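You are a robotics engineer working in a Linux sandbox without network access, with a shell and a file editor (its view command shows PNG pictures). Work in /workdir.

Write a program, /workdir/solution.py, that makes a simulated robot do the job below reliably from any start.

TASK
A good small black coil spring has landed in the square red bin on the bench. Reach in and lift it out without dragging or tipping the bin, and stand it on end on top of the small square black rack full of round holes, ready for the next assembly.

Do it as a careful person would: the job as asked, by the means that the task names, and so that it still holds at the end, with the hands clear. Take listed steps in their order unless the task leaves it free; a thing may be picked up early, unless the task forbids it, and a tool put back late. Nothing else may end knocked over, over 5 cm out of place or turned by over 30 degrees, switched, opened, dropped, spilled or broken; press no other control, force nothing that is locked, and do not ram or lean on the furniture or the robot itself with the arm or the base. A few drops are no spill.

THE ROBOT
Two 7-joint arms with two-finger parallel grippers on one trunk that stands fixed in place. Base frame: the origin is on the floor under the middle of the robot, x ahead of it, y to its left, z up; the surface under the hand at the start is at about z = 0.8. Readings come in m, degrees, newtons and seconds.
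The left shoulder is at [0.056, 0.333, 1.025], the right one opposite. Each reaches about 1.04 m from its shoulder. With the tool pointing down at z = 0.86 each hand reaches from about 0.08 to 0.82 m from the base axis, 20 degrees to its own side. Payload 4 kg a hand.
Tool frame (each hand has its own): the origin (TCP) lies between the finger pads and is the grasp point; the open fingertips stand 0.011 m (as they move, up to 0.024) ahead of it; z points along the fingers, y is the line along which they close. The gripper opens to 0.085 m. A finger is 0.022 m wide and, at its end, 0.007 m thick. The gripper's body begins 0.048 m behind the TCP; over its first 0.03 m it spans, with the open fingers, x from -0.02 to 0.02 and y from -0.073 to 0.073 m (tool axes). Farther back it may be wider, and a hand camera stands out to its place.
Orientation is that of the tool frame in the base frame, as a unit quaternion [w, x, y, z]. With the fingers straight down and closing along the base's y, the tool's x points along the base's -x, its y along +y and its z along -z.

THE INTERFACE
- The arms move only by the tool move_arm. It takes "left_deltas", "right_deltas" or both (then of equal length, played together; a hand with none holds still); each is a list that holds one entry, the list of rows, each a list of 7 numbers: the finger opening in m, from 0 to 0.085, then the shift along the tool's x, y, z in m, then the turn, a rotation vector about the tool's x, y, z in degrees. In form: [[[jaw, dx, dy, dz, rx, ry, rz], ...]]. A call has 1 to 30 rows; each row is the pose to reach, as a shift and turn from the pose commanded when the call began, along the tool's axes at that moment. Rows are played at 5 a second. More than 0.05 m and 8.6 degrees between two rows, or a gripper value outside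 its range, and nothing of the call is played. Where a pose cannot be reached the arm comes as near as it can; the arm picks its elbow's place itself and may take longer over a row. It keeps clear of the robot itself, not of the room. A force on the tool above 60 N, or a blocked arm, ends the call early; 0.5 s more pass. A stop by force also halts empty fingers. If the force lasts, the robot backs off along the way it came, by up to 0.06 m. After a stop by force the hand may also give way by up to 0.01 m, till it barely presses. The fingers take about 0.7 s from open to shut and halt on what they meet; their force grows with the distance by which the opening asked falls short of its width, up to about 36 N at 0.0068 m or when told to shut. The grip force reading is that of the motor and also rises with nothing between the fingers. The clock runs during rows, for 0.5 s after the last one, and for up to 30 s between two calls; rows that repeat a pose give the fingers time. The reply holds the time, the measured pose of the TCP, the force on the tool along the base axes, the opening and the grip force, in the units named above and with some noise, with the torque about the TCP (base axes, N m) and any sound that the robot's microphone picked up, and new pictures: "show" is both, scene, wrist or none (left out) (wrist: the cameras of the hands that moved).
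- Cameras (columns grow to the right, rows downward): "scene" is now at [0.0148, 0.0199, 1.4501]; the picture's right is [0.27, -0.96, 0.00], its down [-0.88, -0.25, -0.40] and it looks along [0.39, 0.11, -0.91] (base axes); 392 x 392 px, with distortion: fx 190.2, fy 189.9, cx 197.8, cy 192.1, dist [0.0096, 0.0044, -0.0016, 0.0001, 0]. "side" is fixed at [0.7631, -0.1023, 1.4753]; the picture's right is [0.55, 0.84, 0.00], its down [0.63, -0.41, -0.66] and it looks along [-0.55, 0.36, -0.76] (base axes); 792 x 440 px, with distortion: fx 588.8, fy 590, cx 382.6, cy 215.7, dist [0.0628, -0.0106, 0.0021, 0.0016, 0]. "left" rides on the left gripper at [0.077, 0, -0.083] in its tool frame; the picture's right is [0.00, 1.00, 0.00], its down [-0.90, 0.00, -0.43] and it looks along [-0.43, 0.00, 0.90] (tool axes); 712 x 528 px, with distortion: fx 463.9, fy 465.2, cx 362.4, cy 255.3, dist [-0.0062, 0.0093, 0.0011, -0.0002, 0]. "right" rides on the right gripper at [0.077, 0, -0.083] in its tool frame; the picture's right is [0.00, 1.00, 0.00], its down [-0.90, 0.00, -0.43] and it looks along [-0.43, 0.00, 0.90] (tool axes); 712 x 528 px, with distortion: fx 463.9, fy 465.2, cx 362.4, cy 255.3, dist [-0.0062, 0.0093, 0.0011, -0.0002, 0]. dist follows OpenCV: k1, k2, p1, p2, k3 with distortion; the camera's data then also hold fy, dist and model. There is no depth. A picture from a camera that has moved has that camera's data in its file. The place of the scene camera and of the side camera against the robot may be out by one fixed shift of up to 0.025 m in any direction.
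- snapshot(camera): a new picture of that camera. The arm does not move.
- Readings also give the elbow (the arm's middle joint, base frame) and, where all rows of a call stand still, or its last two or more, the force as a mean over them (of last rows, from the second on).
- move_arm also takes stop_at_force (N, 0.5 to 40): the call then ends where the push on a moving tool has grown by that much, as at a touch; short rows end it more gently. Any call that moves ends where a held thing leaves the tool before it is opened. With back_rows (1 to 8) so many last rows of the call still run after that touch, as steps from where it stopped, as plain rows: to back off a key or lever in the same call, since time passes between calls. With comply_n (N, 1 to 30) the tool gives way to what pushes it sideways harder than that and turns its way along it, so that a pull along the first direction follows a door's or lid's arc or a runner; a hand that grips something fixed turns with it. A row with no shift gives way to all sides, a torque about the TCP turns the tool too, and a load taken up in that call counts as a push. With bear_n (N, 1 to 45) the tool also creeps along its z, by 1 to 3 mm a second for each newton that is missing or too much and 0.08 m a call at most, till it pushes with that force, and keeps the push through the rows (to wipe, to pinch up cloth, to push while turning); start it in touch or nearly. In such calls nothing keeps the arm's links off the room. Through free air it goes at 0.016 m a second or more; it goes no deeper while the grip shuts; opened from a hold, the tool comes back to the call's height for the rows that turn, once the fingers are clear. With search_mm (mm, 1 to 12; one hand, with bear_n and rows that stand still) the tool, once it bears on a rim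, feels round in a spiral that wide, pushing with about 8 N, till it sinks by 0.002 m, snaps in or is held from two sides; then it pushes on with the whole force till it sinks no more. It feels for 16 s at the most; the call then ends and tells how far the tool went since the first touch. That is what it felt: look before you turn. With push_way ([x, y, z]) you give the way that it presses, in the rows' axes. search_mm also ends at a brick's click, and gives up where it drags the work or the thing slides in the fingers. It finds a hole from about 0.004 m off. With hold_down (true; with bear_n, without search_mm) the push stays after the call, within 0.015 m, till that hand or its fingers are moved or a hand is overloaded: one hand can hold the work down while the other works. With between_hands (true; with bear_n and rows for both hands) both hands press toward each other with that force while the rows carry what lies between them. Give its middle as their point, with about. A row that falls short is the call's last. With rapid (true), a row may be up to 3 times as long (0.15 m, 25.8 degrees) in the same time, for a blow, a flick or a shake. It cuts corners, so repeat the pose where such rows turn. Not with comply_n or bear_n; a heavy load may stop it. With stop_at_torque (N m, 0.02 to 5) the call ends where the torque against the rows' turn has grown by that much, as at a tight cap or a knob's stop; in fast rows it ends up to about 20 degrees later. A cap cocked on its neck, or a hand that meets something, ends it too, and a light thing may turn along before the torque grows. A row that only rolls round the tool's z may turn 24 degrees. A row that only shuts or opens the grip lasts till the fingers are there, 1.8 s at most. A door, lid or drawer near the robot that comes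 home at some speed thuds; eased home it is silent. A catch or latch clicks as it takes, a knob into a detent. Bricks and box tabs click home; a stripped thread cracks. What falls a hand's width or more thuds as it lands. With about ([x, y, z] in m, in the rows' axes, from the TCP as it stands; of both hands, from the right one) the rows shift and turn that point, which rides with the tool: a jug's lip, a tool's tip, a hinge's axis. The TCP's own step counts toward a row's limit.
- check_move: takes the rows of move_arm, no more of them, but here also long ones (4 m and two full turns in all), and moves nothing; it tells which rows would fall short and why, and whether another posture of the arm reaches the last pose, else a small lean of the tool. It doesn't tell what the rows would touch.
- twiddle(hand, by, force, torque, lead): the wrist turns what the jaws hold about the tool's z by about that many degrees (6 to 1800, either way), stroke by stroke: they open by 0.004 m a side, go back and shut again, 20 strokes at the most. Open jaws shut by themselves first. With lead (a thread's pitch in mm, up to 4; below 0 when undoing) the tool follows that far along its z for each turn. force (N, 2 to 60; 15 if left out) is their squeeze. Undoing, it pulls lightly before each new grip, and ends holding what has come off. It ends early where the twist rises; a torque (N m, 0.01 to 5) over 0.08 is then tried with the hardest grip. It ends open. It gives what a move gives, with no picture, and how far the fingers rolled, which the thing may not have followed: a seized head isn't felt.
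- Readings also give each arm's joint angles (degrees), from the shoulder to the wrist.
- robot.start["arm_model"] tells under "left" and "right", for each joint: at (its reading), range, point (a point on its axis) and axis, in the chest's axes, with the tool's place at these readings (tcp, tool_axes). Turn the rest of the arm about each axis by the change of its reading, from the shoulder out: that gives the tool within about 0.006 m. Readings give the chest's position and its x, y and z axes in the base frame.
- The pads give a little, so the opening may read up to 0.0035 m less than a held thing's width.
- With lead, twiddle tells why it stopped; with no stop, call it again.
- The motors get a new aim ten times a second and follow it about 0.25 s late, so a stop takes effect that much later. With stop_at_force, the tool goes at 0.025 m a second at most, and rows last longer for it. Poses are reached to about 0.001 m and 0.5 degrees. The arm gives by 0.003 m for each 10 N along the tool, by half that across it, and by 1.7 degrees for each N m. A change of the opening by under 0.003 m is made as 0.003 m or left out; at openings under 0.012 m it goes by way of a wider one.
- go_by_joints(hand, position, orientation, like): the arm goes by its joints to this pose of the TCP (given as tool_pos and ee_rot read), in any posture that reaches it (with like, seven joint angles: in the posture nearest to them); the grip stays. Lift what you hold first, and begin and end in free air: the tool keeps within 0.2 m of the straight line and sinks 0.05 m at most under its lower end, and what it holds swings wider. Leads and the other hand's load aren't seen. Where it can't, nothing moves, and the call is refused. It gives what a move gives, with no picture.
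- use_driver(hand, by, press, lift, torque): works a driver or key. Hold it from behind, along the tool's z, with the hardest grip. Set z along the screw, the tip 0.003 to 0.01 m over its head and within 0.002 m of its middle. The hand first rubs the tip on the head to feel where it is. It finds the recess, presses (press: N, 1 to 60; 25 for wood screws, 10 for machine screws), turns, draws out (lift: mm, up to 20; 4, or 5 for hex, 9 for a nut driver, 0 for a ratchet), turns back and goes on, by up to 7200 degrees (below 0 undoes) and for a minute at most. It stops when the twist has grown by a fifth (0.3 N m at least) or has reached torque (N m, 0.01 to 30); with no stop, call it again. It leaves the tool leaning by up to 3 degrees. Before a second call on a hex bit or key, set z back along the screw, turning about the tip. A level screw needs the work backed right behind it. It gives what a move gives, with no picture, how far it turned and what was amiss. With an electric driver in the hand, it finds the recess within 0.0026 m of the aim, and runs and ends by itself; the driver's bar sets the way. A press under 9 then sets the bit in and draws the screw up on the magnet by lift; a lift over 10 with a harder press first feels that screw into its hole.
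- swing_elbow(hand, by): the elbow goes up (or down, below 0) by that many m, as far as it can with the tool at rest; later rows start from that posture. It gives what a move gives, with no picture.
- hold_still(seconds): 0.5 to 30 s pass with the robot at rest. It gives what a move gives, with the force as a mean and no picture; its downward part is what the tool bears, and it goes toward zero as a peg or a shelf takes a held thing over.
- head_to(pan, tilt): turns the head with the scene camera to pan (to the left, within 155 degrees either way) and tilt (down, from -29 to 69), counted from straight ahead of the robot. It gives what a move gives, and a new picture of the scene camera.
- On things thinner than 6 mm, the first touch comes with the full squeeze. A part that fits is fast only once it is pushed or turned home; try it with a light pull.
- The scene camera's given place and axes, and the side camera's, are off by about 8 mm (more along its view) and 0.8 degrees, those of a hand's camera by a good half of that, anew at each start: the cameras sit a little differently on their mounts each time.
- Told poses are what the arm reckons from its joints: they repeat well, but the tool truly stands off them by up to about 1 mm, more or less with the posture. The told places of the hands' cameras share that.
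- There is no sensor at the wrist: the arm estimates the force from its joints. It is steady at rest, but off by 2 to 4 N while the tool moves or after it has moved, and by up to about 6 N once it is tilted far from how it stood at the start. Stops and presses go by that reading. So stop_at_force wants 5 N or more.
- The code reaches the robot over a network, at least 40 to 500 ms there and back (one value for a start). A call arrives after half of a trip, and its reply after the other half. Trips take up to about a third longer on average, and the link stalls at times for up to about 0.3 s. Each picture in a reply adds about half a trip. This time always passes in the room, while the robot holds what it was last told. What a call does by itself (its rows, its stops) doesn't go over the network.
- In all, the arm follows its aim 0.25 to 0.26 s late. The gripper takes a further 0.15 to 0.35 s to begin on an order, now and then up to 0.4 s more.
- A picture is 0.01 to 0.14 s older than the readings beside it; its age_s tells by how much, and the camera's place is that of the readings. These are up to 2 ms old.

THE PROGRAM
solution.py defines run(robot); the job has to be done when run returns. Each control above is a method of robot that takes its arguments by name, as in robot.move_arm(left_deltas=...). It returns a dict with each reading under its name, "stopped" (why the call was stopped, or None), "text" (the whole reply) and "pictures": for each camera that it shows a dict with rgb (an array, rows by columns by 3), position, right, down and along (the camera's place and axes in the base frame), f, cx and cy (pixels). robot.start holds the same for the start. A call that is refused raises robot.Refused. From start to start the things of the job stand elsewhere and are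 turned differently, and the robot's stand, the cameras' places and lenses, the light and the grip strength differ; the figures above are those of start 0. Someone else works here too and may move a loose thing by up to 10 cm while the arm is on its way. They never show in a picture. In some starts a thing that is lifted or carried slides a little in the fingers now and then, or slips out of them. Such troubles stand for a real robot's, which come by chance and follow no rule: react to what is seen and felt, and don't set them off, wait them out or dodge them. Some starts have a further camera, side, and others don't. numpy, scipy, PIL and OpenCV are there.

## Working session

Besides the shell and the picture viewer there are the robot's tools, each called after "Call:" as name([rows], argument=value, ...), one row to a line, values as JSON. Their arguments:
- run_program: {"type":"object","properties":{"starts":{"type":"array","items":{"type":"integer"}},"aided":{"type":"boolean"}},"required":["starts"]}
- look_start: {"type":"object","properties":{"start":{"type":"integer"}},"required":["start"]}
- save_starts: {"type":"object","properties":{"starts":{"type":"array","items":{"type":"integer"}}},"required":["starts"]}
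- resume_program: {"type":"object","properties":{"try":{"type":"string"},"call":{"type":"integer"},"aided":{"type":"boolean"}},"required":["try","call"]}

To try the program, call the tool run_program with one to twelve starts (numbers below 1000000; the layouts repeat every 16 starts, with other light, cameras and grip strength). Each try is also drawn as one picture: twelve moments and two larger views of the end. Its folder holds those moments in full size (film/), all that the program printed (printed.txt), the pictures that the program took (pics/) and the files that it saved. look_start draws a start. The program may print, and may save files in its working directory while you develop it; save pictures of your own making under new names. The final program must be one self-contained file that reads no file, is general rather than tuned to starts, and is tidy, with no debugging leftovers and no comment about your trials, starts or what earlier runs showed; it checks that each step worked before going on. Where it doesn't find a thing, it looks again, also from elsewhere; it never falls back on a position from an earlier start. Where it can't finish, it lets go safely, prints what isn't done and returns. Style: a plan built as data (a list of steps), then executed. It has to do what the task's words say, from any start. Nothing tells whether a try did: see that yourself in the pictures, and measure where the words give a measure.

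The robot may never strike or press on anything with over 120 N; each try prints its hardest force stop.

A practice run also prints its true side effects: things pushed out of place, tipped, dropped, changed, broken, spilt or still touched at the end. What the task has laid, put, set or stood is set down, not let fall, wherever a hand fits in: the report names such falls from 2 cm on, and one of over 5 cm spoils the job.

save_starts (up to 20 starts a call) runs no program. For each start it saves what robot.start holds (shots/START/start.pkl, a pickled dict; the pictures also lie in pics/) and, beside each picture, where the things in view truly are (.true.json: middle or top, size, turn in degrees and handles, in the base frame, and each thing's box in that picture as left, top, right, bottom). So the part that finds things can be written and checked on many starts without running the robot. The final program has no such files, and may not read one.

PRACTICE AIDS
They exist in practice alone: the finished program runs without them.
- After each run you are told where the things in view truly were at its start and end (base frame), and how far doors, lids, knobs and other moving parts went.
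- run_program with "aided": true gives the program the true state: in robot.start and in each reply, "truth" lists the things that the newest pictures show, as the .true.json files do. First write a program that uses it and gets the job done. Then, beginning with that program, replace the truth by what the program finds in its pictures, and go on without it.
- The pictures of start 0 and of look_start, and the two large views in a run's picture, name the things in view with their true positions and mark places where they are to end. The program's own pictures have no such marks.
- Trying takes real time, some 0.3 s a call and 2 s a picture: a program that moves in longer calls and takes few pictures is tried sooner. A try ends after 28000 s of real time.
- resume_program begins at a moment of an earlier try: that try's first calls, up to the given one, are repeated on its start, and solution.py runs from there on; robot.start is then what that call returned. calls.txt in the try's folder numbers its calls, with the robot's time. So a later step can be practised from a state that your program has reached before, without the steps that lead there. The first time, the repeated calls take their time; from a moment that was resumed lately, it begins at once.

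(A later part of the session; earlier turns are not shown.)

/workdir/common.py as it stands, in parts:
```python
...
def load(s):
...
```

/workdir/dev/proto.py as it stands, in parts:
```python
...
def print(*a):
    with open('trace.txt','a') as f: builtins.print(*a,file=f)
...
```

View /workdir/v.png

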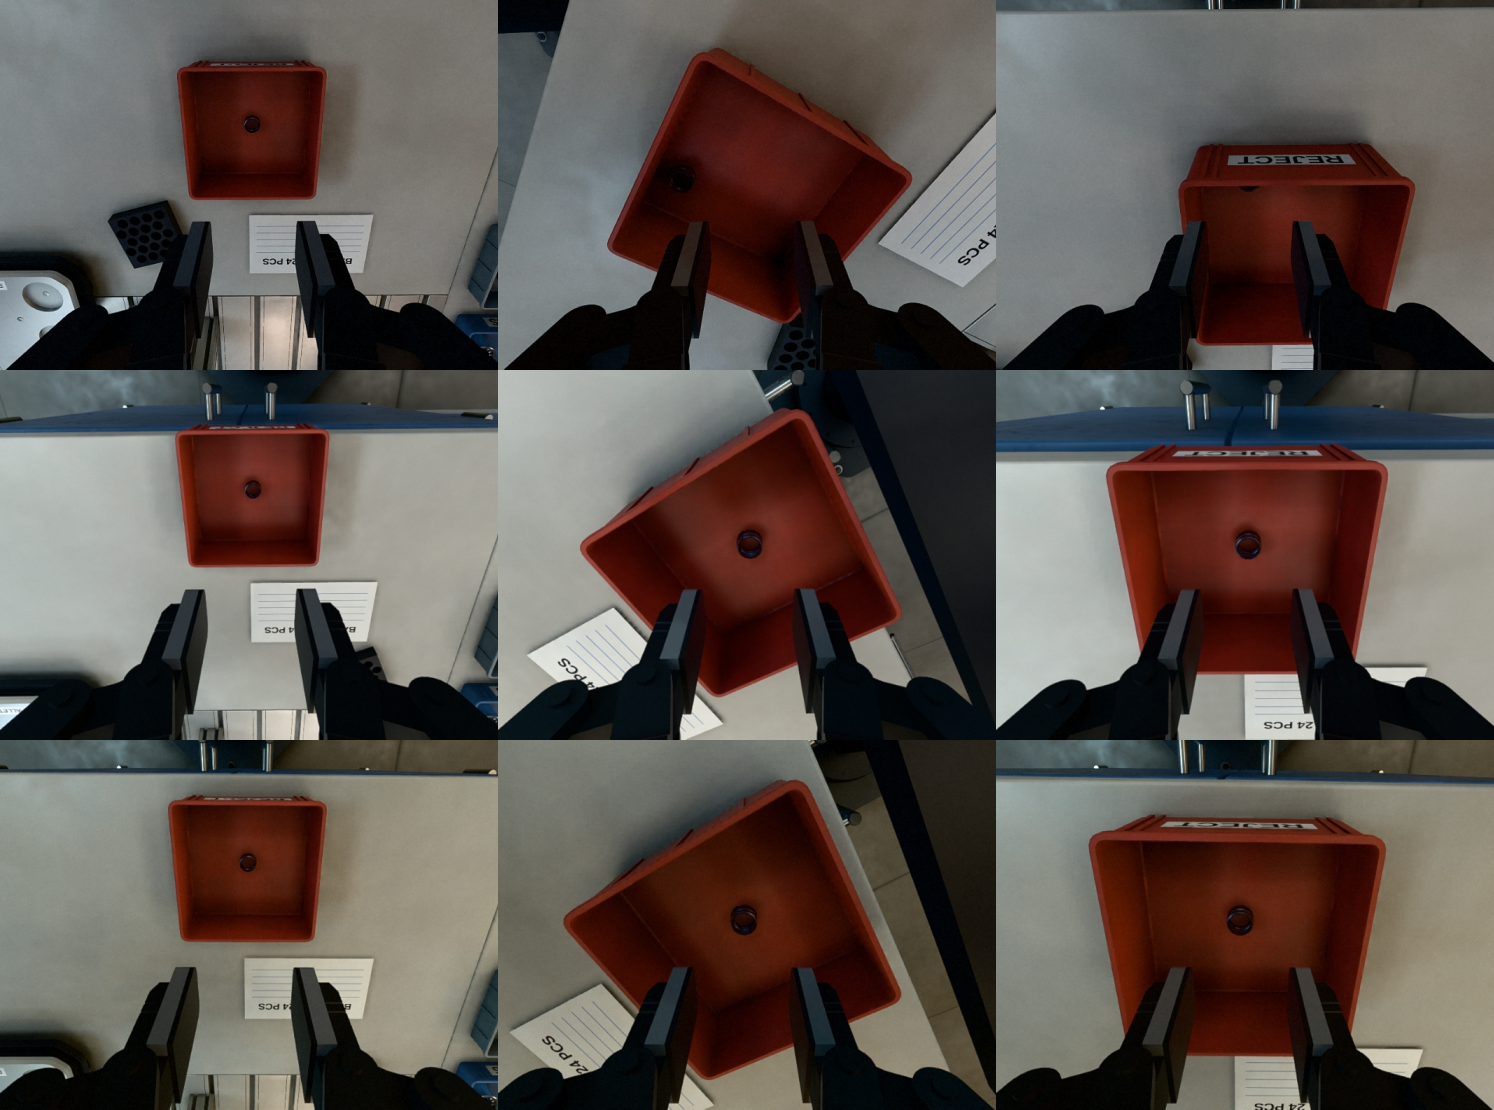

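```bash
cd /workdir; mkdir -p src; cat > src/a_head.py <<'E'
"""Lift the coil spring out of the red bin and stand it on end on the black rack.

The job is the list PLAN at the end of this file. Each step checks its own
result; a step that fails names the step from which the work goes on.
Lengths are in metres, angles in degrees, places in the base frame.
"""
import itertools
from dataclasses import dataclass

import cv2
import numpy as np
from scipy import ndimage, optimize
from scipy.spatial import cKDTree
from scipy.spatial.transform import Rotation

# The things.
BENCH_Z = 0.8
BIN_OUTER, BIN_INNER, BIN_HEIGHT, BIN_FLOOR = 0.0525, 0.0475, 0.05, 0.003
RACK_HALF, RACK_HEIGHT = 0.0305, 0.014
HOLE_RADIUS = 0.005
HOLES = np.array([(0.0128 * (col - 1.7 + row % 2 / 2), 0.0111 * (row - 2.1))
                  for row in range(5) for col in range(4)])
SPRING_RADIUS, SPRING_LENGTH, WIRE = 0.0072, 0.01, 0.0016

# The robot, in its tool frame.
CAMERA_AT = np.array([0.077, 0.0, -0.083])
CAMERA_SQUINT = 25.5
TIP_Z, FINGER_HALF = 0.024, 0.011
WRIST_BACK, ARM_LENGTH = 0.3095, 0.722
WIDE_OPEN = 0.085
UP = np.array([0.0, 0.0, 1.0])


class Setback(Exception):
    """A step did not work; `resume` names the step to go on from, if not the usual one."""

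    def __init__(self, why, resume=None):
        super().__init__(why)
        self.resume = resume


# ---------------------------------------------------------------- geometry

def norm(v):
    return float(np.linalg.norm(v))


def turn(axis, degrees):
    return Rotation.from_euler(axis, degrees, degrees=True).as_matrix()


def heading(v):
    return float(np.degrees(np.arctan2(v[1], v[0])))


def at_height(point, z):
    return np.array([point[0], point[1], z])


def tool_axes(yaw=0.0, pitch=0.0, roll=0.0):
    """Fingers down, the camera toward the robot; a pitch above 0 leans the wrist toward the camera."""
    return turn("z", yaw) @ np.diag([-1.0, 1.0, -1.0]) @ turn("y", -pitch) @ turn("x", roll)


def viewpoint(eye, target, yaw=None):
    """The tool pose that puts the hand camera at `eye`, looking at `target`."""
    sight = np.asarray(target) - eye
    yaw = heading(sight) if yaw is None else yaw
    slant = np.degrees(np.arctan2(sight @ turn("z", yaw)[:, 0], -sight[2]))
    axes = tool_axes(yaw, slant - CAMERA_SQUINT)
    return eye - axes @ CAMERA_AT, axes


def grid(centre, half, step, yaw=0.0):
    """A level square of points; columns run along its x, rows along its y."""
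    count = round(half / step)
    u, v = np.meshgrid(*[np.arange(-count, count + 1) * step] * 2)
    return np.stack([u, v, 0 * u], -1) @ turn("z", yaw).T + centre


def finger_outline(opening):
    """Corner points of the convex pieces of both fingers and their links."""
    tip = TIP_Z - 0.013 * (opening / WIDE_OPEN) ** 2.4
    face = opening / 2
    knuckle = 0.064 + 0.009 * opening / WIDE_OPEN
    pieces = [
        (FINGER_HALF, [(face, 0), (face + 0.0075, 0), (face + 0.0075, 0.0375), (face, 0.0375)]),
        (0.008, [(face + 0.0075, 0.016), (face + 0.0131, 0.02), (face + 0.0131, 0.0375), (face + 0.0075, 0.0375)]),
        (0.0135, [(face, 0.0375), (face + 0.0131, 0.0375), (face + 0.0285, 0.0455), (face + 0.032, 0.052),
                  (face, 0.052)]),
        (0.0195, [(face + 0.001, 0.04), (face + 0.013, 0.04), (0.02, 0.095), (0.007, 0.095)]),
        (0.0135, [(face + 0.019, 0.052), (face + 0.032, 0.05), (knuckle, tip + 0.068), (knuckle, tip + 0.08),
                  (knuckle - 0.015, tip + 0.08)]),
    ]
    return [np.array([(x, side * y, tip - back) for x in (-half, half) for y, back in outline])
            for half, outline in pieces for side in (-1, 1)]


E
cat > src/b_view.py <<'E'
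# ---------------------------------------------------------------- pictures

class View:
    """A picture with its camera. `mount` corrects the told camera: a shift and a turn in its own axes."""

    def __init__(self, picture, mount=None, tool=None):
        self.picture, self.tool = picture, tool
        self.rgb = np.ascontiguousarray(picture["rgb"], np.uint8)
        self.grey = self.rgb.mean(2, dtype=np.float32)
        self.lens = np.array([[picture["f"], 0, picture["cx"]],
                              [0, picture.get("fy", picture["f"]), picture["cy"]], [0, 0, 1]])
        self.dist = np.array(picture.get("dist", np.zeros(5)), float)
        self.eye, self.axes = self.mounted(np.zeros(6) if mount is None else mount)
        self.free = np.ones(self.grey.shape, np.float32)
        if tool is not None:
            self.mask_fingers(*tool)

    def mounted(self, mount):
        told = np.stack([self.picture[name] for name in ("right", "down", "along")], 1)
        return self.picture["position"] + told @ mount[:3], told @ Rotation.from_rotvec(mount[3:]).as_matrix()

    def mask_fingers(self, position, axes, opening):
        for piece in finger_outline(opening):
            corners = self.project(piece @ axes.T + position)
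            cv2.fillConvexPoly(self.free, cv2.convexHull(corners.astype(np.int32)), 0)
        self.free = cv2.erode(self.free, np.ones((9, 9)))

    def project(self, points):
        local = (np.asarray(points) - self.eye) @ self.axes
        depth = np.maximum(local[..., 2], 1e-3)
        x, y = np.clip(local[..., 0] / depth, -4, 4), np.clip(local[..., 1] / depth, -4, 4)
        k1, k2, p1, p2, k3 = self.dist
        r2 = np.minimum(x * x + y * y, 3.5)
        scale = 1 + r2 * (k1 + r2 * (k2 + r2 * k3))
        bent = np.stack([x * scale + 2 * p1 * x * y + p2 * (r2 + 2 * x * x),
                         y * scale + 2 * p2 * x * y + p1 * (r2 + 2 * y * y)], -1)
        return (bent * self.lens.diagonal()[:2] + self.lens[:2, 2]).astype(np.float32)

    def rays(self, pixels):
        """Sight lines through pixels, in the camera's axes."""
        flat = cv2.undistortPoints(np.asarray(pixels, float).reshape(-1, 1, 2), self.lens, self.dist)[:, 0]
        return np.c_[flat, np.ones(len(flat))]

    def sample(self, image, points):
        """The image at a grid of points, and which of these the camera sees."""
        pixels = self.project(points)
        return (cv2.remap(image, pixels, None, cv2.INTER_LINEAR, borderMode=cv2.BORDER_REPLICATE),
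                cv2.remap(self.free, pixels, None, cv2.INTER_NEAREST) > 0)


def blur(image, sigma):
    return cv2.GaussianBlur(np.asarray(image, np.float32), (0, 0), sigma)


def correlation(a, b):
    if a.size < 30:
        return 0.0
    a, b = a - a.mean(), b - b.mean()
    return float((a * b).sum() / (np.sqrt((a * a).sum() * (b * b).sum()) + 1e-9))


def peaks(score, spacing, least, count):
    """Row and column of the highest local maxima."""
    found = np.argwhere((score == ndimage.maximum_filter(score, spacing)) & (score > least))
    return sorted(map(tuple, found), key=lambda cell: -score[cell])[:count]


def climb(score, start, steps):
    """A local maximum of `score` near `start`, and its value."""
    count = len(start)
    best = optimize.minimize(lambda u: -score(start + u * steps), np.zeros(count), method="Nelder-Mead",
                             options={"initial_simplex": np.vstack([np.zeros(count), np.eye(count)]),
                                      "xatol": 0.04, "fatol": 1e-3, "maxfev": 70 * count})
    return start + best.x * steps, -best.fun


def calibrate(views):
    """How the hand camera sits on its mount: the correction under which sight lines to shared features meet."""
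    sift, matcher = cv2.SIFT_create(1500, contrastThreshold=0.02), cv2.BFMatcher()
    features = [sift.detectAndCompute(view.grey.astype(np.uint8),
                                      cv2.erode(view.free, np.ones((45, 45))).astype(np.uint8)) for view in views]
    pairs = []
    for i, j in itertools.combinations(range(len(views)), 2):
        (points_i, marks_i), (points_j, marks_j) = features[i], features[j]
        if min(len(points_i), len(points_j)) < 2:
            continue
        good = [a for a, b in matcher.knnMatch(marks_i, marks_j, k=2) if a.distance < 0.7 * b.distance]
        if len(good) >= 8 and norm(views[i].eye - views[j].eye) > 0.02:
            pairs.append((i, j, views[i].rays([points_i[m.queryIdx].pt for m in good]),
                          views[j].rays([points_j[m.trainIdx].pt for m in good])))
    spread = np.array([0.003] * 3 + [0.005] * 3)

    def misfit(scaled):
        cameras = [view.mounted(scaled * spread) for view in views]
        parts = [scaled * PRIOR]
        for i, j, rays_i, rays_j in pairs:
            normal = np.cross(cameras[j][0] - cameras[i][0], rays_i @ cameras[i][1].T)
            normal /= np.linalg.norm(normal, axis=1, keepdims=True)
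            pixels = views[j].lens[0, 0] * (normal * (rays_j @ cameras[j][1].T)).sum(1)
            parts.append(pixels / np.sqrt(1 + (pixels / tolerance) ** 2))
        return np.concatenate(parts)

    scaled = np.zeros(6)
    for tolerance in (4.0, 0.8):
        scaled = optimize.least_squares(misfit, scaled).x
    return scaled * spread


E
cat > src/c_rack.py <<'E'
# ---------------------------------------------------------------- finding the bin and the rack

@dataclass
class Square:
    """The bin or the rack: the middle of its top, and its turn."""
    top: np.ndarray
    yaw: float

    def local(self, points):
        return (points - self.top) @ turn("z", self.yaw)

    def covers(self, points, half):
        return np.abs(self.local(points)[..., :2]).max(-1) < half


def find_bin(view, bench, near, half):
    """The red square of the bin's size within `half` of `near`, or None."""
    step = half / 200
    points = grid(at_height(near, bench + BIN_HEIGHT), half, step)
    rgb, seen = view.sample(blur(view.rgb, 0.7), points)
    red = seen & (rgb[..., 0] > 1.65 * rgb[..., 1:].max(-1) + 3)
    outlines, _ = cv2.findContours(red.astype(np.uint8), cv2.RETR_EXTERNAL, cv2.CHAIN_APPROX_NONE)
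    for outline in sorted(outlines, key=cv2.contourArea, reverse=True):
        middle, size, angle = cv2.minAreaRect(outline)
        if cv2.contourArea(outline) * step ** 2 > 2 * BIN_OUTER ** 2 and max(size) * step < 3.4 * BIN_OUTER:
            return Square(points[0, 0] + np.r_[middle, 0] * step, (angle + 45) % 90 - 45)
    return None


def rack_guesses(views, bench, near, half):
    """Places of dark, colourless patches of the rack's size with lighter ground around, the likeliest first."""
    step = 0.004
    points = grid(at_height(near, bench + RACK_HEIGHT * 0.7), half, step)
    away = np.linalg.norm(grid(np.zeros(3), 0.06, step), axis=-1)
    core, ring = (np.float32(mask / mask.sum()) for mask in (away < 0.027, (away > 0.046) & (away < 0.06)))
    found = []
    for view in views:
        value, seen = view.sample(np.log(view.rgb.max(2).astype(np.float32) + 25), points)
        inside = cv2.filter2D(value, -1, core)
        uneven = np.sqrt(np.maximum(cv2.filter2D(value ** 2, -1, core) - inside ** 2, 0))
        around = ndimage.percentile_filter(value, 25, footprint=ring > 0)
        score = (around - inside - uneven) * (cv2.filter2D(np.float32(seen), -1, core) > 0.95)
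        found += [(score[cell], points[cell]) for cell in peaks(score, 15, 0.2, 4)]
    guesses = []
    for _, place in sorted(found, key=lambda entry: -entry[0]):
        if all(norm(place - other) > 0.06 for other in guesses):
            guesses.append(place)
    return guesses


def hole_pattern(points):
    """1 on the rack's top and 0 in its holes, at points in the rack's own axes."""
    to_hole = np.linalg.norm(points[..., None, :2] - HOLES, axis=-1).min(-1)
    return np.clip((to_hole - HOLE_RADIUS) / 0.0016 + 0.5, 0, 1).astype(np.float32)


def fit_rack(views, rack, free_height=False):
    """Slide the hole pattern till it matches the pictures; gives the rack and the match, 0 to 1."""
    face = grid(np.zeros(3), 0.027, 0.0006)
    pattern = hole_pattern(face)

    def placed(u):
        return Square(np.array([u[0], u[1], u[3] if free_height else rack.top[2]]), u[2])

    def match(u):
        trial, scores = placed(u), []
        for view in views:
            grey, seen = view.sample(view.grey, face @ turn("z", trial.yaw).T + trial.top)
            scores.append(correlation(np.log(grey[seen] + 10), pattern[seen]) if seen.mean() > 0.4 else 0.0)
        return np.mean(scores)

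    count = 4 if free_height else 3
    start = np.array([rack.top[0], rack.top[1], rack.yaw, rack.top[2]])
    best, score = climb(match, start[:count], np.array([0.001, 0.001, 2.0, 0.002])[:count])
    return placed(best), score


def find_rack(view, bench, near, half):
    """The rack within `half` of `near`, known by its holes, or None."""
    step = 0.001
    points = grid(at_height(near, bench + RACK_HEIGHT), half + RACK_HALF, step)
    grey, _ = view.sample(view.grey, points)
    shade = np.log(blur(grey, 0.7) + 10)
    trials = []
    for yaw in range(0, 360, 6):
        face = grid(np.zeros(3), 0.036, step, -yaw)
        inside = np.float32(np.abs(face).max(-1) < 0.027)
        score = np.nan_to_num(cv2.matchTemplate(shade, hole_pattern(face), cv2.TM_CCOEFF_NORMED, mask=inside),
                              posinf=0, neginf=0)
        score[score > 1] = 0
        row, col = np.unravel_index(score.argmax(), score.shape)
        trials.append((score[row, col], Square(points[row + len(face) // 2, col + len(face) // 2], yaw)))
    trials.sort(key=lambda trial: -trial[0])
    rack, score = max((fit_rack([view], trial) for _, trial in trials[:5]), key=lambda fit: fit[1])
    return rack if score > 0.55 else None


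E
cat > dev/lib.py <<'E'
import glob,pickle,time,sys
sys.path.insert(0,'/workdir')
PRIOR=1.0
for f in sorted(glob.glob('/workdir/src/*.py')): exec(compile(open(f).read(),f,'exec'))
np.set_printoptions(precision=4,suppress=True,linewidth=170)
def rot_of(q): return Rotation.from_quat([q[1],q[2],q[3],q[0]]).as_matrix()
RUNS=sorted(glob.glob('/workdir/runs/00[45]_*'),key=lambda r:int(r.split('start')[1]))
def getlog(r):
    log=dict(pickle.load(open(r+'/log.pkl','rb')))
    side=list(log['survey0']['pictures'])[0]
    return log,side
def mk(l,side,mount=None):
    return View(l['pictures'][side],mount,(np.array(l[side+'_tool_pos']),rot_of(l[side+'_ee_rot']),l[side+'_width']))
def truth(l,n):
    for t in l['truth']:
        if t['name']==n and t['centre'][2]>0.7: return t
E
cat > dev/t_cal.py <<'E'
exec(open('/workdir/dev/lib.py').read())
M={}
for r in RUNS:
    log,side=getlog(r); tr=truth(log['start'],'black pin rack'); k=np.array(tr['centre'])+[0,0,.007]
    S=[f'survey{i}' for i in range(7)]
    out=[r.split('_')[1],side[0]]
    for tags in (None,S,S+['bin_hi','bin_turn','bin_low']):
        m=np.zeros(6) if tags is None else calibrate([mk(log[t],side) for t in tags])
        V=[mk(log[t],side,m) for t in S]
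        t0=time.time(); rk=find_rack(V[2],0.8,k+[.02,.02,0],0.1); t1=time.time()-t0
        rk,sc=fit_rack(V,rk,True)
        out+=['|',np.round((rk.top-k)*1000,1),round(sc,2)]
        if tags: out+=[np.round(m[:3]*1000,1),np.round(np.degrees(m[3:]),2)]
        if tags is S: M[r]=m
    print(*out,round((rk.yaw-tr['yaw']+180)%360-180),round(t1,1))
pickle.dump(M,open('/workdir/dev/mounts.pkl','wb'))
E
python3 dev/t_cal.py
```

```text
start0 l | [-0.6  3.  -1.1] 0.93 | [-0.   1.2 -0.3] 0.96 [-0.4  1.3 -0.7] [ 0.05 -0.2  -0.05] | [ 0.   1.2 -0.1] 0.97 [-0.1  0.9  0.4] [-0.02 -0.24 -0.05] 0 0.8
start1 l | [ 2.2 -4.8  5.8] 0.76 | [ 0.3 -0.7 -0.4] 0.93 [ 2.  -3.5  2.5] [ 0.22  0.34 -0.16] | [ 0.2 -0.7 -0.5] 0.93 [ 2.5 -3.3  1.7] [0.26 0.27 0.01] 1 0.8
start3 l | [-0.3  1.5 -5. ] 0.9 | [ 0.6  0.6 -0.1] 0.92 [-2.5  3.5  0.6] [0.02 0.22 0.16] | [ 0.6  0.5 -0.2] 0.92 [-2.8  3.5  0.7] [0.03 0.27 0.11] 0 0.8
start4 l | [1.5 2.7 6.4] 0.87 | [ 0.7 -0.7  0.6] 0.94 [-3.  -5.2 -0.3] [-0.2  -0.05 -0.26] | [ 0.7 -0.7  0.6] 0.94 [-4.1 -4.8 -1. ] [-0.15  0.1  -0.4 ] 0 0.8
start5 r | [-0.9  3.1 -3.9] 0.84 | [-0.1  1.6  0.3] 0.87 [1.  0.8 1.4] [-0.29 -0.33 -0.2 ] | [ 0.1  1.6 -0.1] 0.88 [0.7 0.9 6.5] [-0.24 -0.31 -0.14] 0 0.8
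start6 r | [-0.5 -0.6  0.7] 0.97 | [-1.  -0.6 -0.9] 0.96 [-1.3 -1.1 -1.7] [0.   0.18 0.14] | [-1.  -0.5 -0.8] 0.96 [-0.3 -1.  -1.6] [0.01 0.04 0.31] 0 0.8
start7 l | [ 0.9 -0.2  7.6] 0.9 | [-0.4 -1.6 -0. ] 0.92 [-1.3 -4.4  2.4] [ 0.13 -0.01 -0.12] | [-0.2 -1.7 -0.1] 0.92 [-1.4 -4.   3.4] [ 0.18 -0.02  0.08] -1 0.8
start8 l | [-0.2 -3.4  5.2] 0.88 | [-1.  -0.8  0.9] 0.91 [ 1.5 -4.6 -1.9] [-0.22  0.16 -0.02] | [-0.8 -0.8  0.5] 0.93 [ 1.1 -4.8  2.5] [-0.22  0.22  0.  ] 0 0.8
start9 l | [-0.2 -4.5 -6.1] 0.82 | [ 0.6 -0.6 -0. ] 0.93 [3.3 2.5 0.4] [-0.18  0.11 -0.45] | [ 0.6 -0.6 -0. ] 0.93 [ 3.2  2.8 -0.9] [-0.15  0.11 -0.28] 0 0.9
start10 l | [ 0.6 -2.2 -2.7] 0.9 | [ 1.1 -0.5  0.8] 0.94 [1.4 1.1 0.3] [-0.16  0.03  0.29] | [ 1.1 -0.5  0.7] 0.95 [1.8 1.  2.9] [-0.16 -0.03  0.47] 0 0.8
start11 r | [ 1.1 -1.6  0.6] 0.96 | [ 1.  -2.2  0.3] 0.97 [-1.  -0.3  1.8] [ 0.    0.05 -0.2 ] | [ 0.9 -2.2  0.2] 0.96 [-0.5 -0.3  0.3] [ 0.02 -0.02  0.05] 0 0.9
start12 r | [-2.5 -1.  -6.6] 0.88 | [-1.4 -1.1  0.8] 0.92 [ 0.3  4.7 -0.7] [-0.03 -0.06 -0.05] | [-1.3 -1.1  0.7] 0.92 [1.6 5.4 0.6] [ 0.08 -0.26  0.31] 0 0.8
start13 l | [-1.6  0.1 -7.8] 0.84 | [-0.1 -1.6 -1.5] 0.92 [-2.7  1.2 -0.5] [-0.48  0.14 -0.29] | [-0.2 -1.6 -1.5] 0.91 [-3.3  1.5 -2.7] [-0.45  0.23 -0.36] 0 0.8
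start14 l | [ 2.9 -7.   4.9] 0.72 | [ 1.6 -2.3  2.2] 0.9 [ 1.  -1.   1.9] [ 0.23  0.57 -0.14] | [ 1.8 -2.3  1.8] 0.94 [ 0.5 -1.4  7.8] [ 0.21  0.64 -0.27] 0 0.9
start18 r | [ 0.7 -1.2  1.7] 0.95 | [-0.3 -1.2 -2.1] 0.93 [ 0.1 -3.7 -1. ] [-0.13 -0.02  0.24] | [ 0.  -1.2 -2.2] 0.96 [ 0.3 -4.   4.9] [-0.17 -0.05  0.31] 0 0.8
```

```bash
cd /workdir; cat > src/d_stereo.py <<'E'
# ---------------------------------------------------------------- what stands around

def sweep_heights(view, others, levels):
    """The points seen along the edges in `view`, each at the level where the other pictures agree with it."""
    def straightened(one):
        return (cv2.undistort(blur(np.sqrt(one.grey) * 16, 0.7), one.lens, one.dist),
                cv2.undistort(one.free, one.lens, one.dist))

    def from_level(one, z):
        return one.lens @ one.axes.T @ np.c_[np.eye(3)[:, :2], UP * z - one.eye]

    def mean(image):
        return cv2.blur(image, (9, 9))

    grey, free = straightened(view)
    middle = mean(grey)
    variance = np.maximum(mean(grey * grey) - middle ** 2, 0)
    pictures = [straightened(other) for other in others]
    size, scores = grey.shape[::-1], np.zeros((len(levels),) + grey.shape, np.float32)
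    for score, z in zip(scores, levels):
        count = np.zeros_like(grey)
        for other, (other_grey, other_free) in zip(others, pictures):
            warp = from_level(view, z) @ np.linalg.inv(from_level(other, z))
            moved = cv2.warpPerspective(other_grey, warp, size)
            seen = mean(cv2.warpPerspective(other_free, warp, size, flags=cv2.INTER_NEAREST)) > 0.98
            level = mean(moved)
            spread = np.maximum(mean(moved * moved) - level ** 2, 0)
            alike = 2 * (mean(moved * grey) - level * middle) / (variance + spread + 0.1 * (level - middle) ** 2 + 4)
            score += np.maximum(alike, 0) * seen
            count += seen
        score /= np.maximum(count, 3)
    best, top = scores.argmax(0), scores.max(0)
    rival = np.zeros_like(top)
    for index, score in enumerate(scores):
        rival = np.maximum(rival, score * (np.abs(best - index) > 8))
    sure = (top > 0.6) & (top > rival + 0.1) & (mean(free) > 0.98)
    rows, cols = np.nonzero(sure)
    rays = np.c_[cols, rows, np.ones(len(rows))] @ np.linalg.inv(view.lens).T @ view.axes.T
    return view.eye + rays * ((levels[best[sure]] - view.eye[2]) / rays[:, 2])[:, None]


def map_obstacles(views, bench, near, half=0.3, step=0.005):
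    """Points that fill whatever rises from the bench around `near`, as seen alike from several places."""
    eye_z = np.mean([view.eye[2] for view in views])
    levels = eye_z - 1 / np.linspace(1 / (eye_z - bench + 0.015), 1 / 0.1, 220)
    tops = [sweep_heights(view, [other for other in views if other is not view], levels) for view in views[1:4]]
    tops = [top[(top[:, 2] > bench + 0.02) & (np.abs(top - near)[:, :2].max(1) < half)] for top in tops]
    kept = [np.zeros((0, 3))]
    for one, other in itertools.permutations(tops, 2):
        if len(one) and len(other):
            kept.append(one[cKDTree(other).query_ball_point(one, 0.003, return_length=True) >= 8])
    cells, counts = np.unique(np.round((np.vstack(kept) - UP * bench) / step).astype(int), axis=0, return_counts=True)
    filled = {(x, y, below) for x, y, z in cells[counts >= 12] for below in (z, *range(4, z, 2))}
    return np.array(sorted(filled), float).reshape(-1, 3) * step + UP * bench


E
cat > dev/t_st.py <<'E'
exec(open('/workdir/dev/lib.py').read())
M=pickle.load(open('/workdir/dev/mounts.pkl','rb'))
ims=[];OB={}
def draw(P,v,k,tag):
    g=grid(at_height(k,.8),0.2,0.001); im=v.sample(v.rgb,g)[0]//2
    for p in P[np.argsort(P[:,2])]:
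        c=((p-g[0,0])[:2]*1000).astype(int); col=cv2.applyColorMap(np.uint8([[np.clip((p[2]-.8)/.26*255,0,255)]]),cv2.COLORMAP_JET)[0,0][::-1]
        cv2.rectangle(im,tuple(c-2),tuple(c+2),col.tolist(),-1)
    cv2.putText(im,tag,(5,20),0,.7,(255,255,255),2); return im
for r in RUNS:
    if sys.argv[1:] and r.split('start')[1] not in sys.argv[1:]: continue
    log,side=getlog(r); k=np.array(truth(log['start'],'black pin rack')['centre'])
    V=[mk(log[f'survey{i}'],side,M[r]) for i in range(7)]
    t0=time.process_time(); P=map_obstacles(V,.8,k); print(r,len(P),round(time.process_time()-t0,1))
    ims.append(draw(P,V[2],k,r.split('start')[1])); OB[r]=P
pickle.dump(OB,open('/workdir/dev/obst.pkl','wb'))
while len(ims)%4: ims.append(ims[0]*0)
cv2.imwrite('/workdir/v.png',np.vstack([np.hstack(ims[i:i+4]) for i in range(0,len(ims),4)])[...,::-1])
E
python3 dev/t_st.py 1 3 6 8 11 12 13 18
```

```text
/workdir/runs/005_start1 3689 44.7
/workdir/runs/005_start3 5067 40.7
/workdir/runs/005_start6 5511 40.7
/workdir/runs/004_start8 5235 41.1
/workdir/runs/005_start11 5667 41.0
/workdir/runs/004_start12 6062 38.9
/workdir/runs/005_start13 4873 39.5
/workdir/runs/004_start18 4980 42.7
```

View /workdir/v.png

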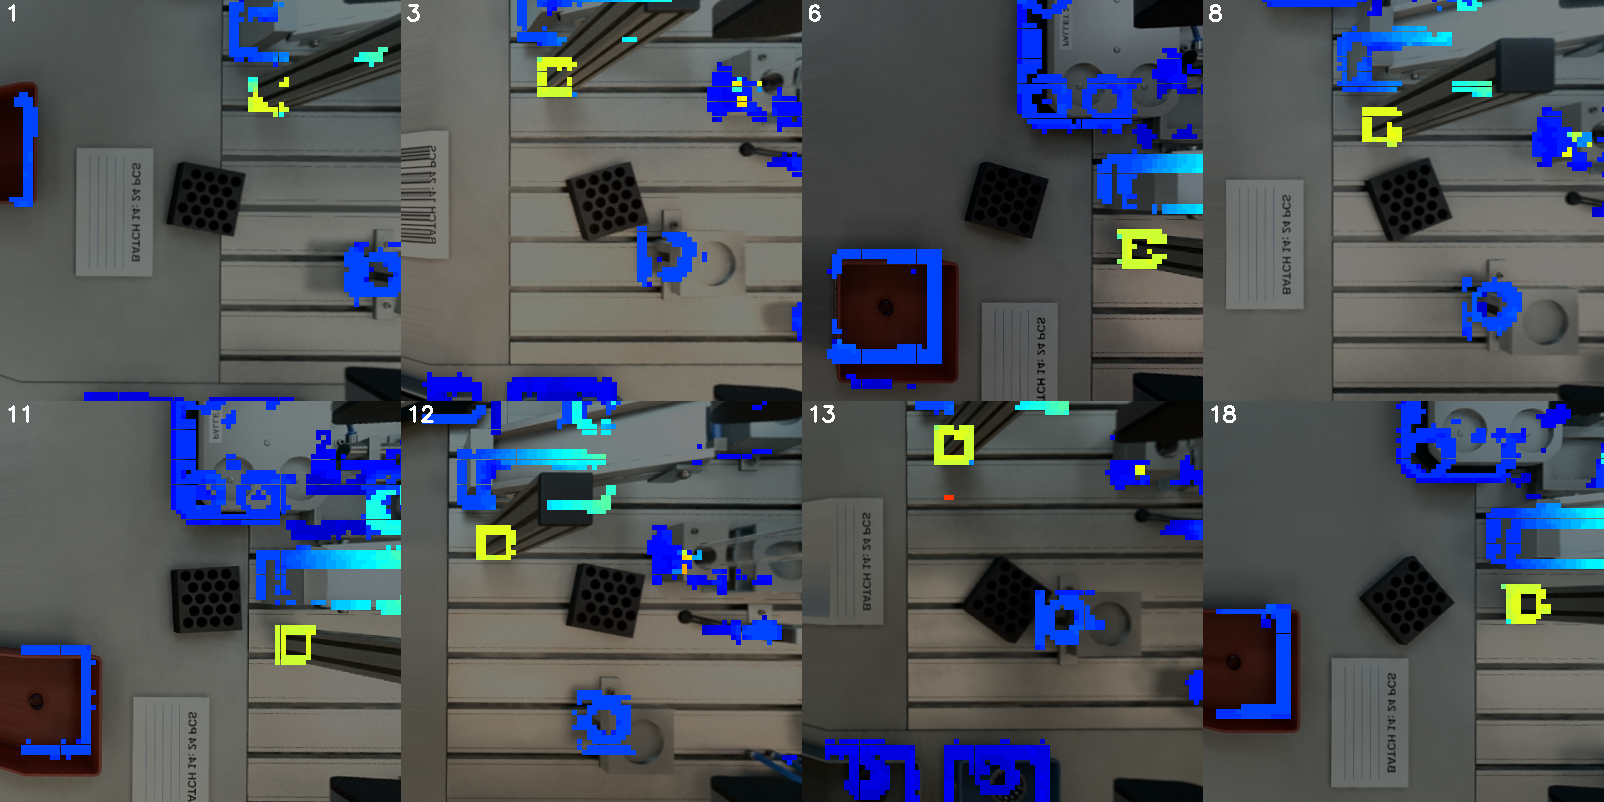

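```bash
cd /workdir; cat > src/d_stereo.py <<'E'
# ---------------------------------------------------------------- what stands around

def sweep_heights(view, others, levels, shrink=0.625):
    """The points seen along the edges in `view`, each at the level where the other pictures agree with it."""
    size = (round(view.grey.shape[1] * shrink), round(view.grey.shape[0] * shrink))
    lens = np.diag([shrink, shrink, 1]) @ view.lens

    def straightened(one):
        lookup = cv2.initUndistortRectifyMap(one.lens, one.dist, None, lens, size, cv2.CV_32FC1)
        return (cv2.remap(blur(np.sqrt(one.grey) * 16, 0.8), *lookup, cv2.INTER_LINEAR),
                cv2.erode(cv2.remap(np.uint8(one.free), *lookup, cv2.INTER_NEAREST), np.ones((7, 7)), borderValue=0))

    def from_level(one, z):
        return lens @ one.axes.T @ np.c_[np.eye(3)[:, :2], UP * z - one.eye]

    def mean(image):
        return cv2.blur(image, (7, 7))

    grey, free = straightened(view)
    middle = mean(grey)
    variance = mean(grey * grey) - middle ** 2 + 3
    pictures = [straightened(other) for other in others]
    scores = np.zeros((len(levels),) + grey.shape, np.float32)
    for score, z in zip(scores, levels):
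        count = np.zeros_like(free)
        for other, (other_grey, other_free) in zip(others, pictures):
            warp = from_level(view, z) @ np.linalg.inv(from_level(other, z))
            moved = cv2.warpPerspective(other_grey, warp, size)
            seen = cv2.warpPerspective(other_free, warp, size, flags=cv2.INTER_NEAREST)
            level = mean(moved)
            spread = variance + mean(moved * moved) - level ** 2 + 0.1 * (level - middle) ** 2
            score += np.maximum(2 * (mean(moved * grey) - level * middle) / spread, 0) * seen
            count += seen
        score /= np.maximum(count, np.float32(2.5))
    best, top = scores.argmax(0), scores.max(0)
    rival = np.zeros_like(top)
    for index, score in enumerate(scores):
        rival = np.maximum(rival, score * (np.abs(best - index) > 6))
    sure = (top > 0.56) & (top > rival + 0.1) & (free > 0)
    rows, cols = np.nonzero(sure)
    rays = np.c_[cols, rows, np.ones(len(rows))] @ np.linalg.inv(lens).T @ view.axes.T
    return view.eye + rays * ((levels[best[sure]] - view.eye[2]) / rays[:, 2])[:, None]


def map_obstacles(views, bench, near, half=0.3, step=0.005):
    """Points that fill whatever rises from the bench around `near`, as seen alike from several places."""
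    eye_z = min(view.eye[2] for view in views)
    levels = eye_z - 1 / np.linspace(1 / (eye_z - bench + 0.015), 1 / 0.12, 120)
    tops = [sweep_heights(view, [other for other in views if other is not view], levels) for view in views[:5]]
    tops = [top[(top[:, 2] > bench + 0.02) & (np.abs(top - near)[:, :2].max(1) < half)] for top in tops]
    trees = [cKDTree(top) for top in tops]
    kept = [top[sum(tree.query_ball_point(top, 0.004, return_length=True) >= 4 for tree in trees) >= 3]
            for top in tops]
    cells, counts = np.unique(np.round((np.vstack(kept) - UP * bench) / step).astype(int), axis=0, return_counts=True)
    filled = {(x, y, below) for x, y, z in cells[counts >= 5] for below in (z, *range(4, z, 2))}
    return np.array(sorted(filled), float).reshape(-1, 3) * step + UP * bench


E
sed -i "s/ims.append(draw(P,V\[2\],k,r.split('start')\[1\]))/ims.append(cv2.resize(draw(P,V[2],k,r.split('start')[1]),(320,320),interpolation=cv2.INTER_AREA))/" dev/t_st.py; python3 dev/t_st.py | awk '{printf "%s %s; ", $2,$3}'
```

```text
3838 14.3; 4603 14.2; 5669 14.6; 4402 14.7; 3983 14.6; 6571 15.2; 3136 15.2; 6876 14.2; 3007 14.3; 3302 14.7; 6739 13.6; 8374 14.4; 5505 13.7; 3509 15.5; 5474 14.0; 
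```

View /workdir/v.png

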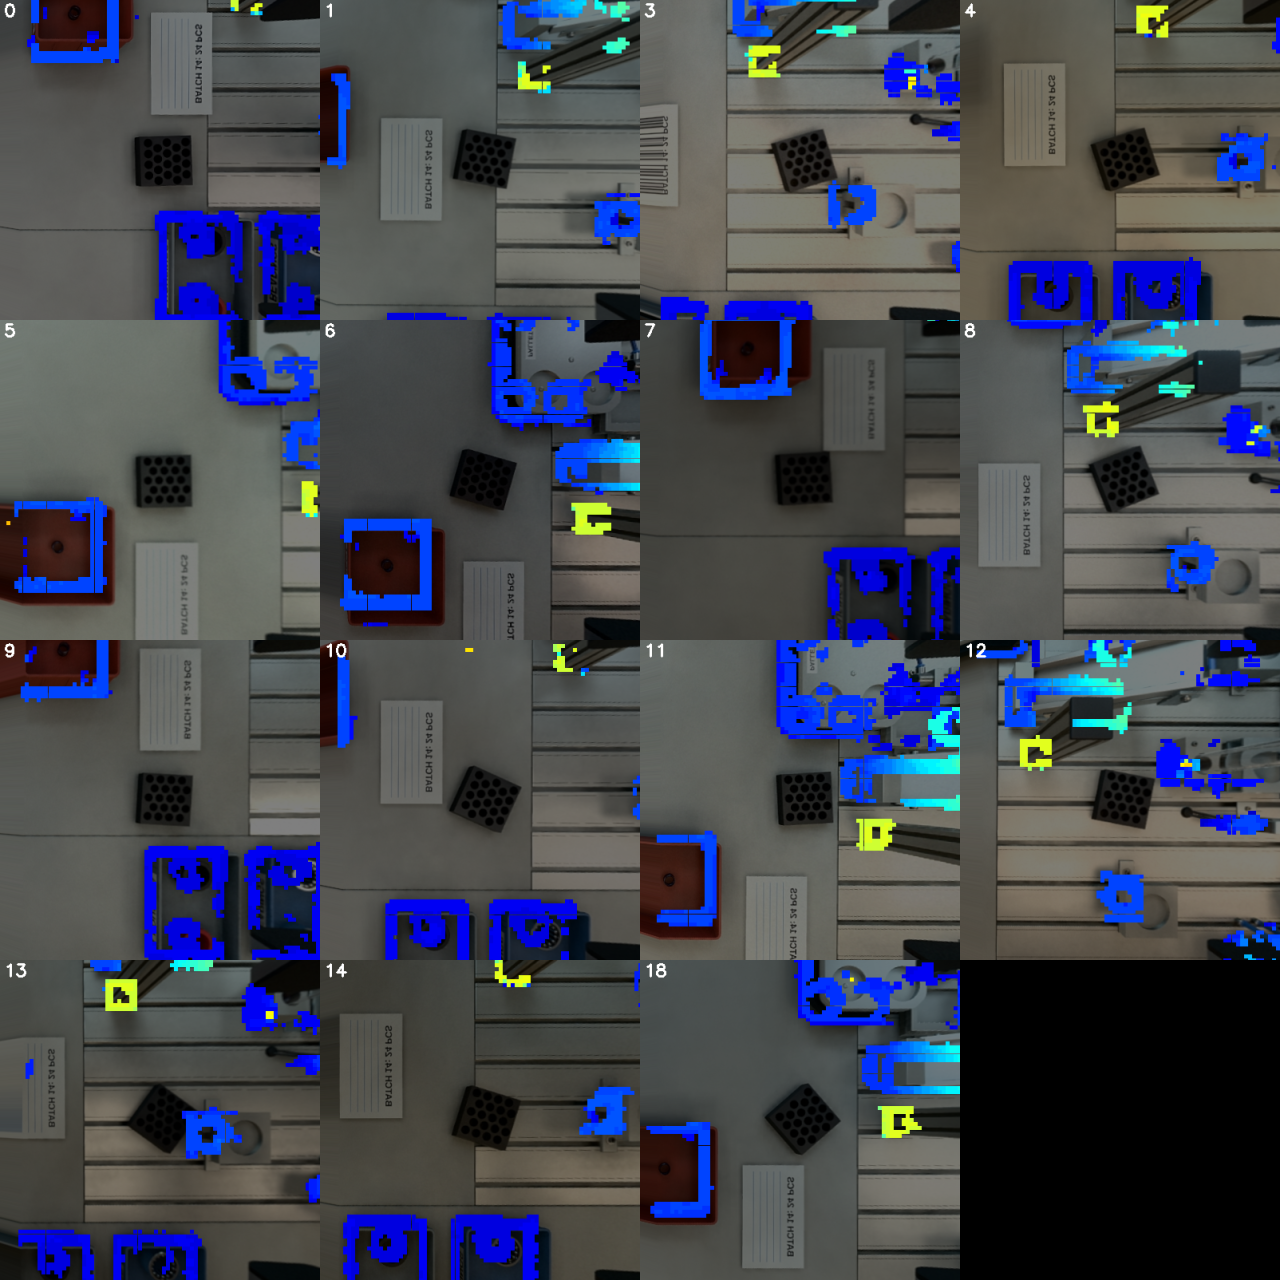

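```bash
cd /workdir; cat > dev/t_crop.py <<'E'
exec(open('/workdir/dev/lib.py').read())
M=pickle.load(open('/workdir/dev/mounts.pkl','rb'))
cols=[]
for r in RUNS:
    log,side=getlog(r); col=[]
    for t in ('bin_hi','bin_low','pre','lift','top','near','up'):
        if t not in log: col.append(np.zeros((120,120,3),np.uint8)); continue
        v=mk(log[t],side,M[r]); tr=truth(log[t],'coil spring')
        if tr is None: col.append(np.zeros((120,120,3),np.uint8)); continue
        c=np.array(tr['centre']); g=(np.arange(120)-59.5)*0.0003; U,W=np.meshgrid(g,g)
        im=v.sample(v.rgb,c+U[...,None]*v.axes[:,0]+W[...,None]*v.axes[:,1])[0].astype(float)
        col.append((255*np.clip(im/np.percentile(im,99),0,1)**.7).astype(np.uint8))
    cols.append(np.vstack(col))
cv2.imwrite('/workdir/v2.png',np.hstack(cols)[...,::-1])
E
python3 dev/t_crop.py
```

```text
(no output)
```

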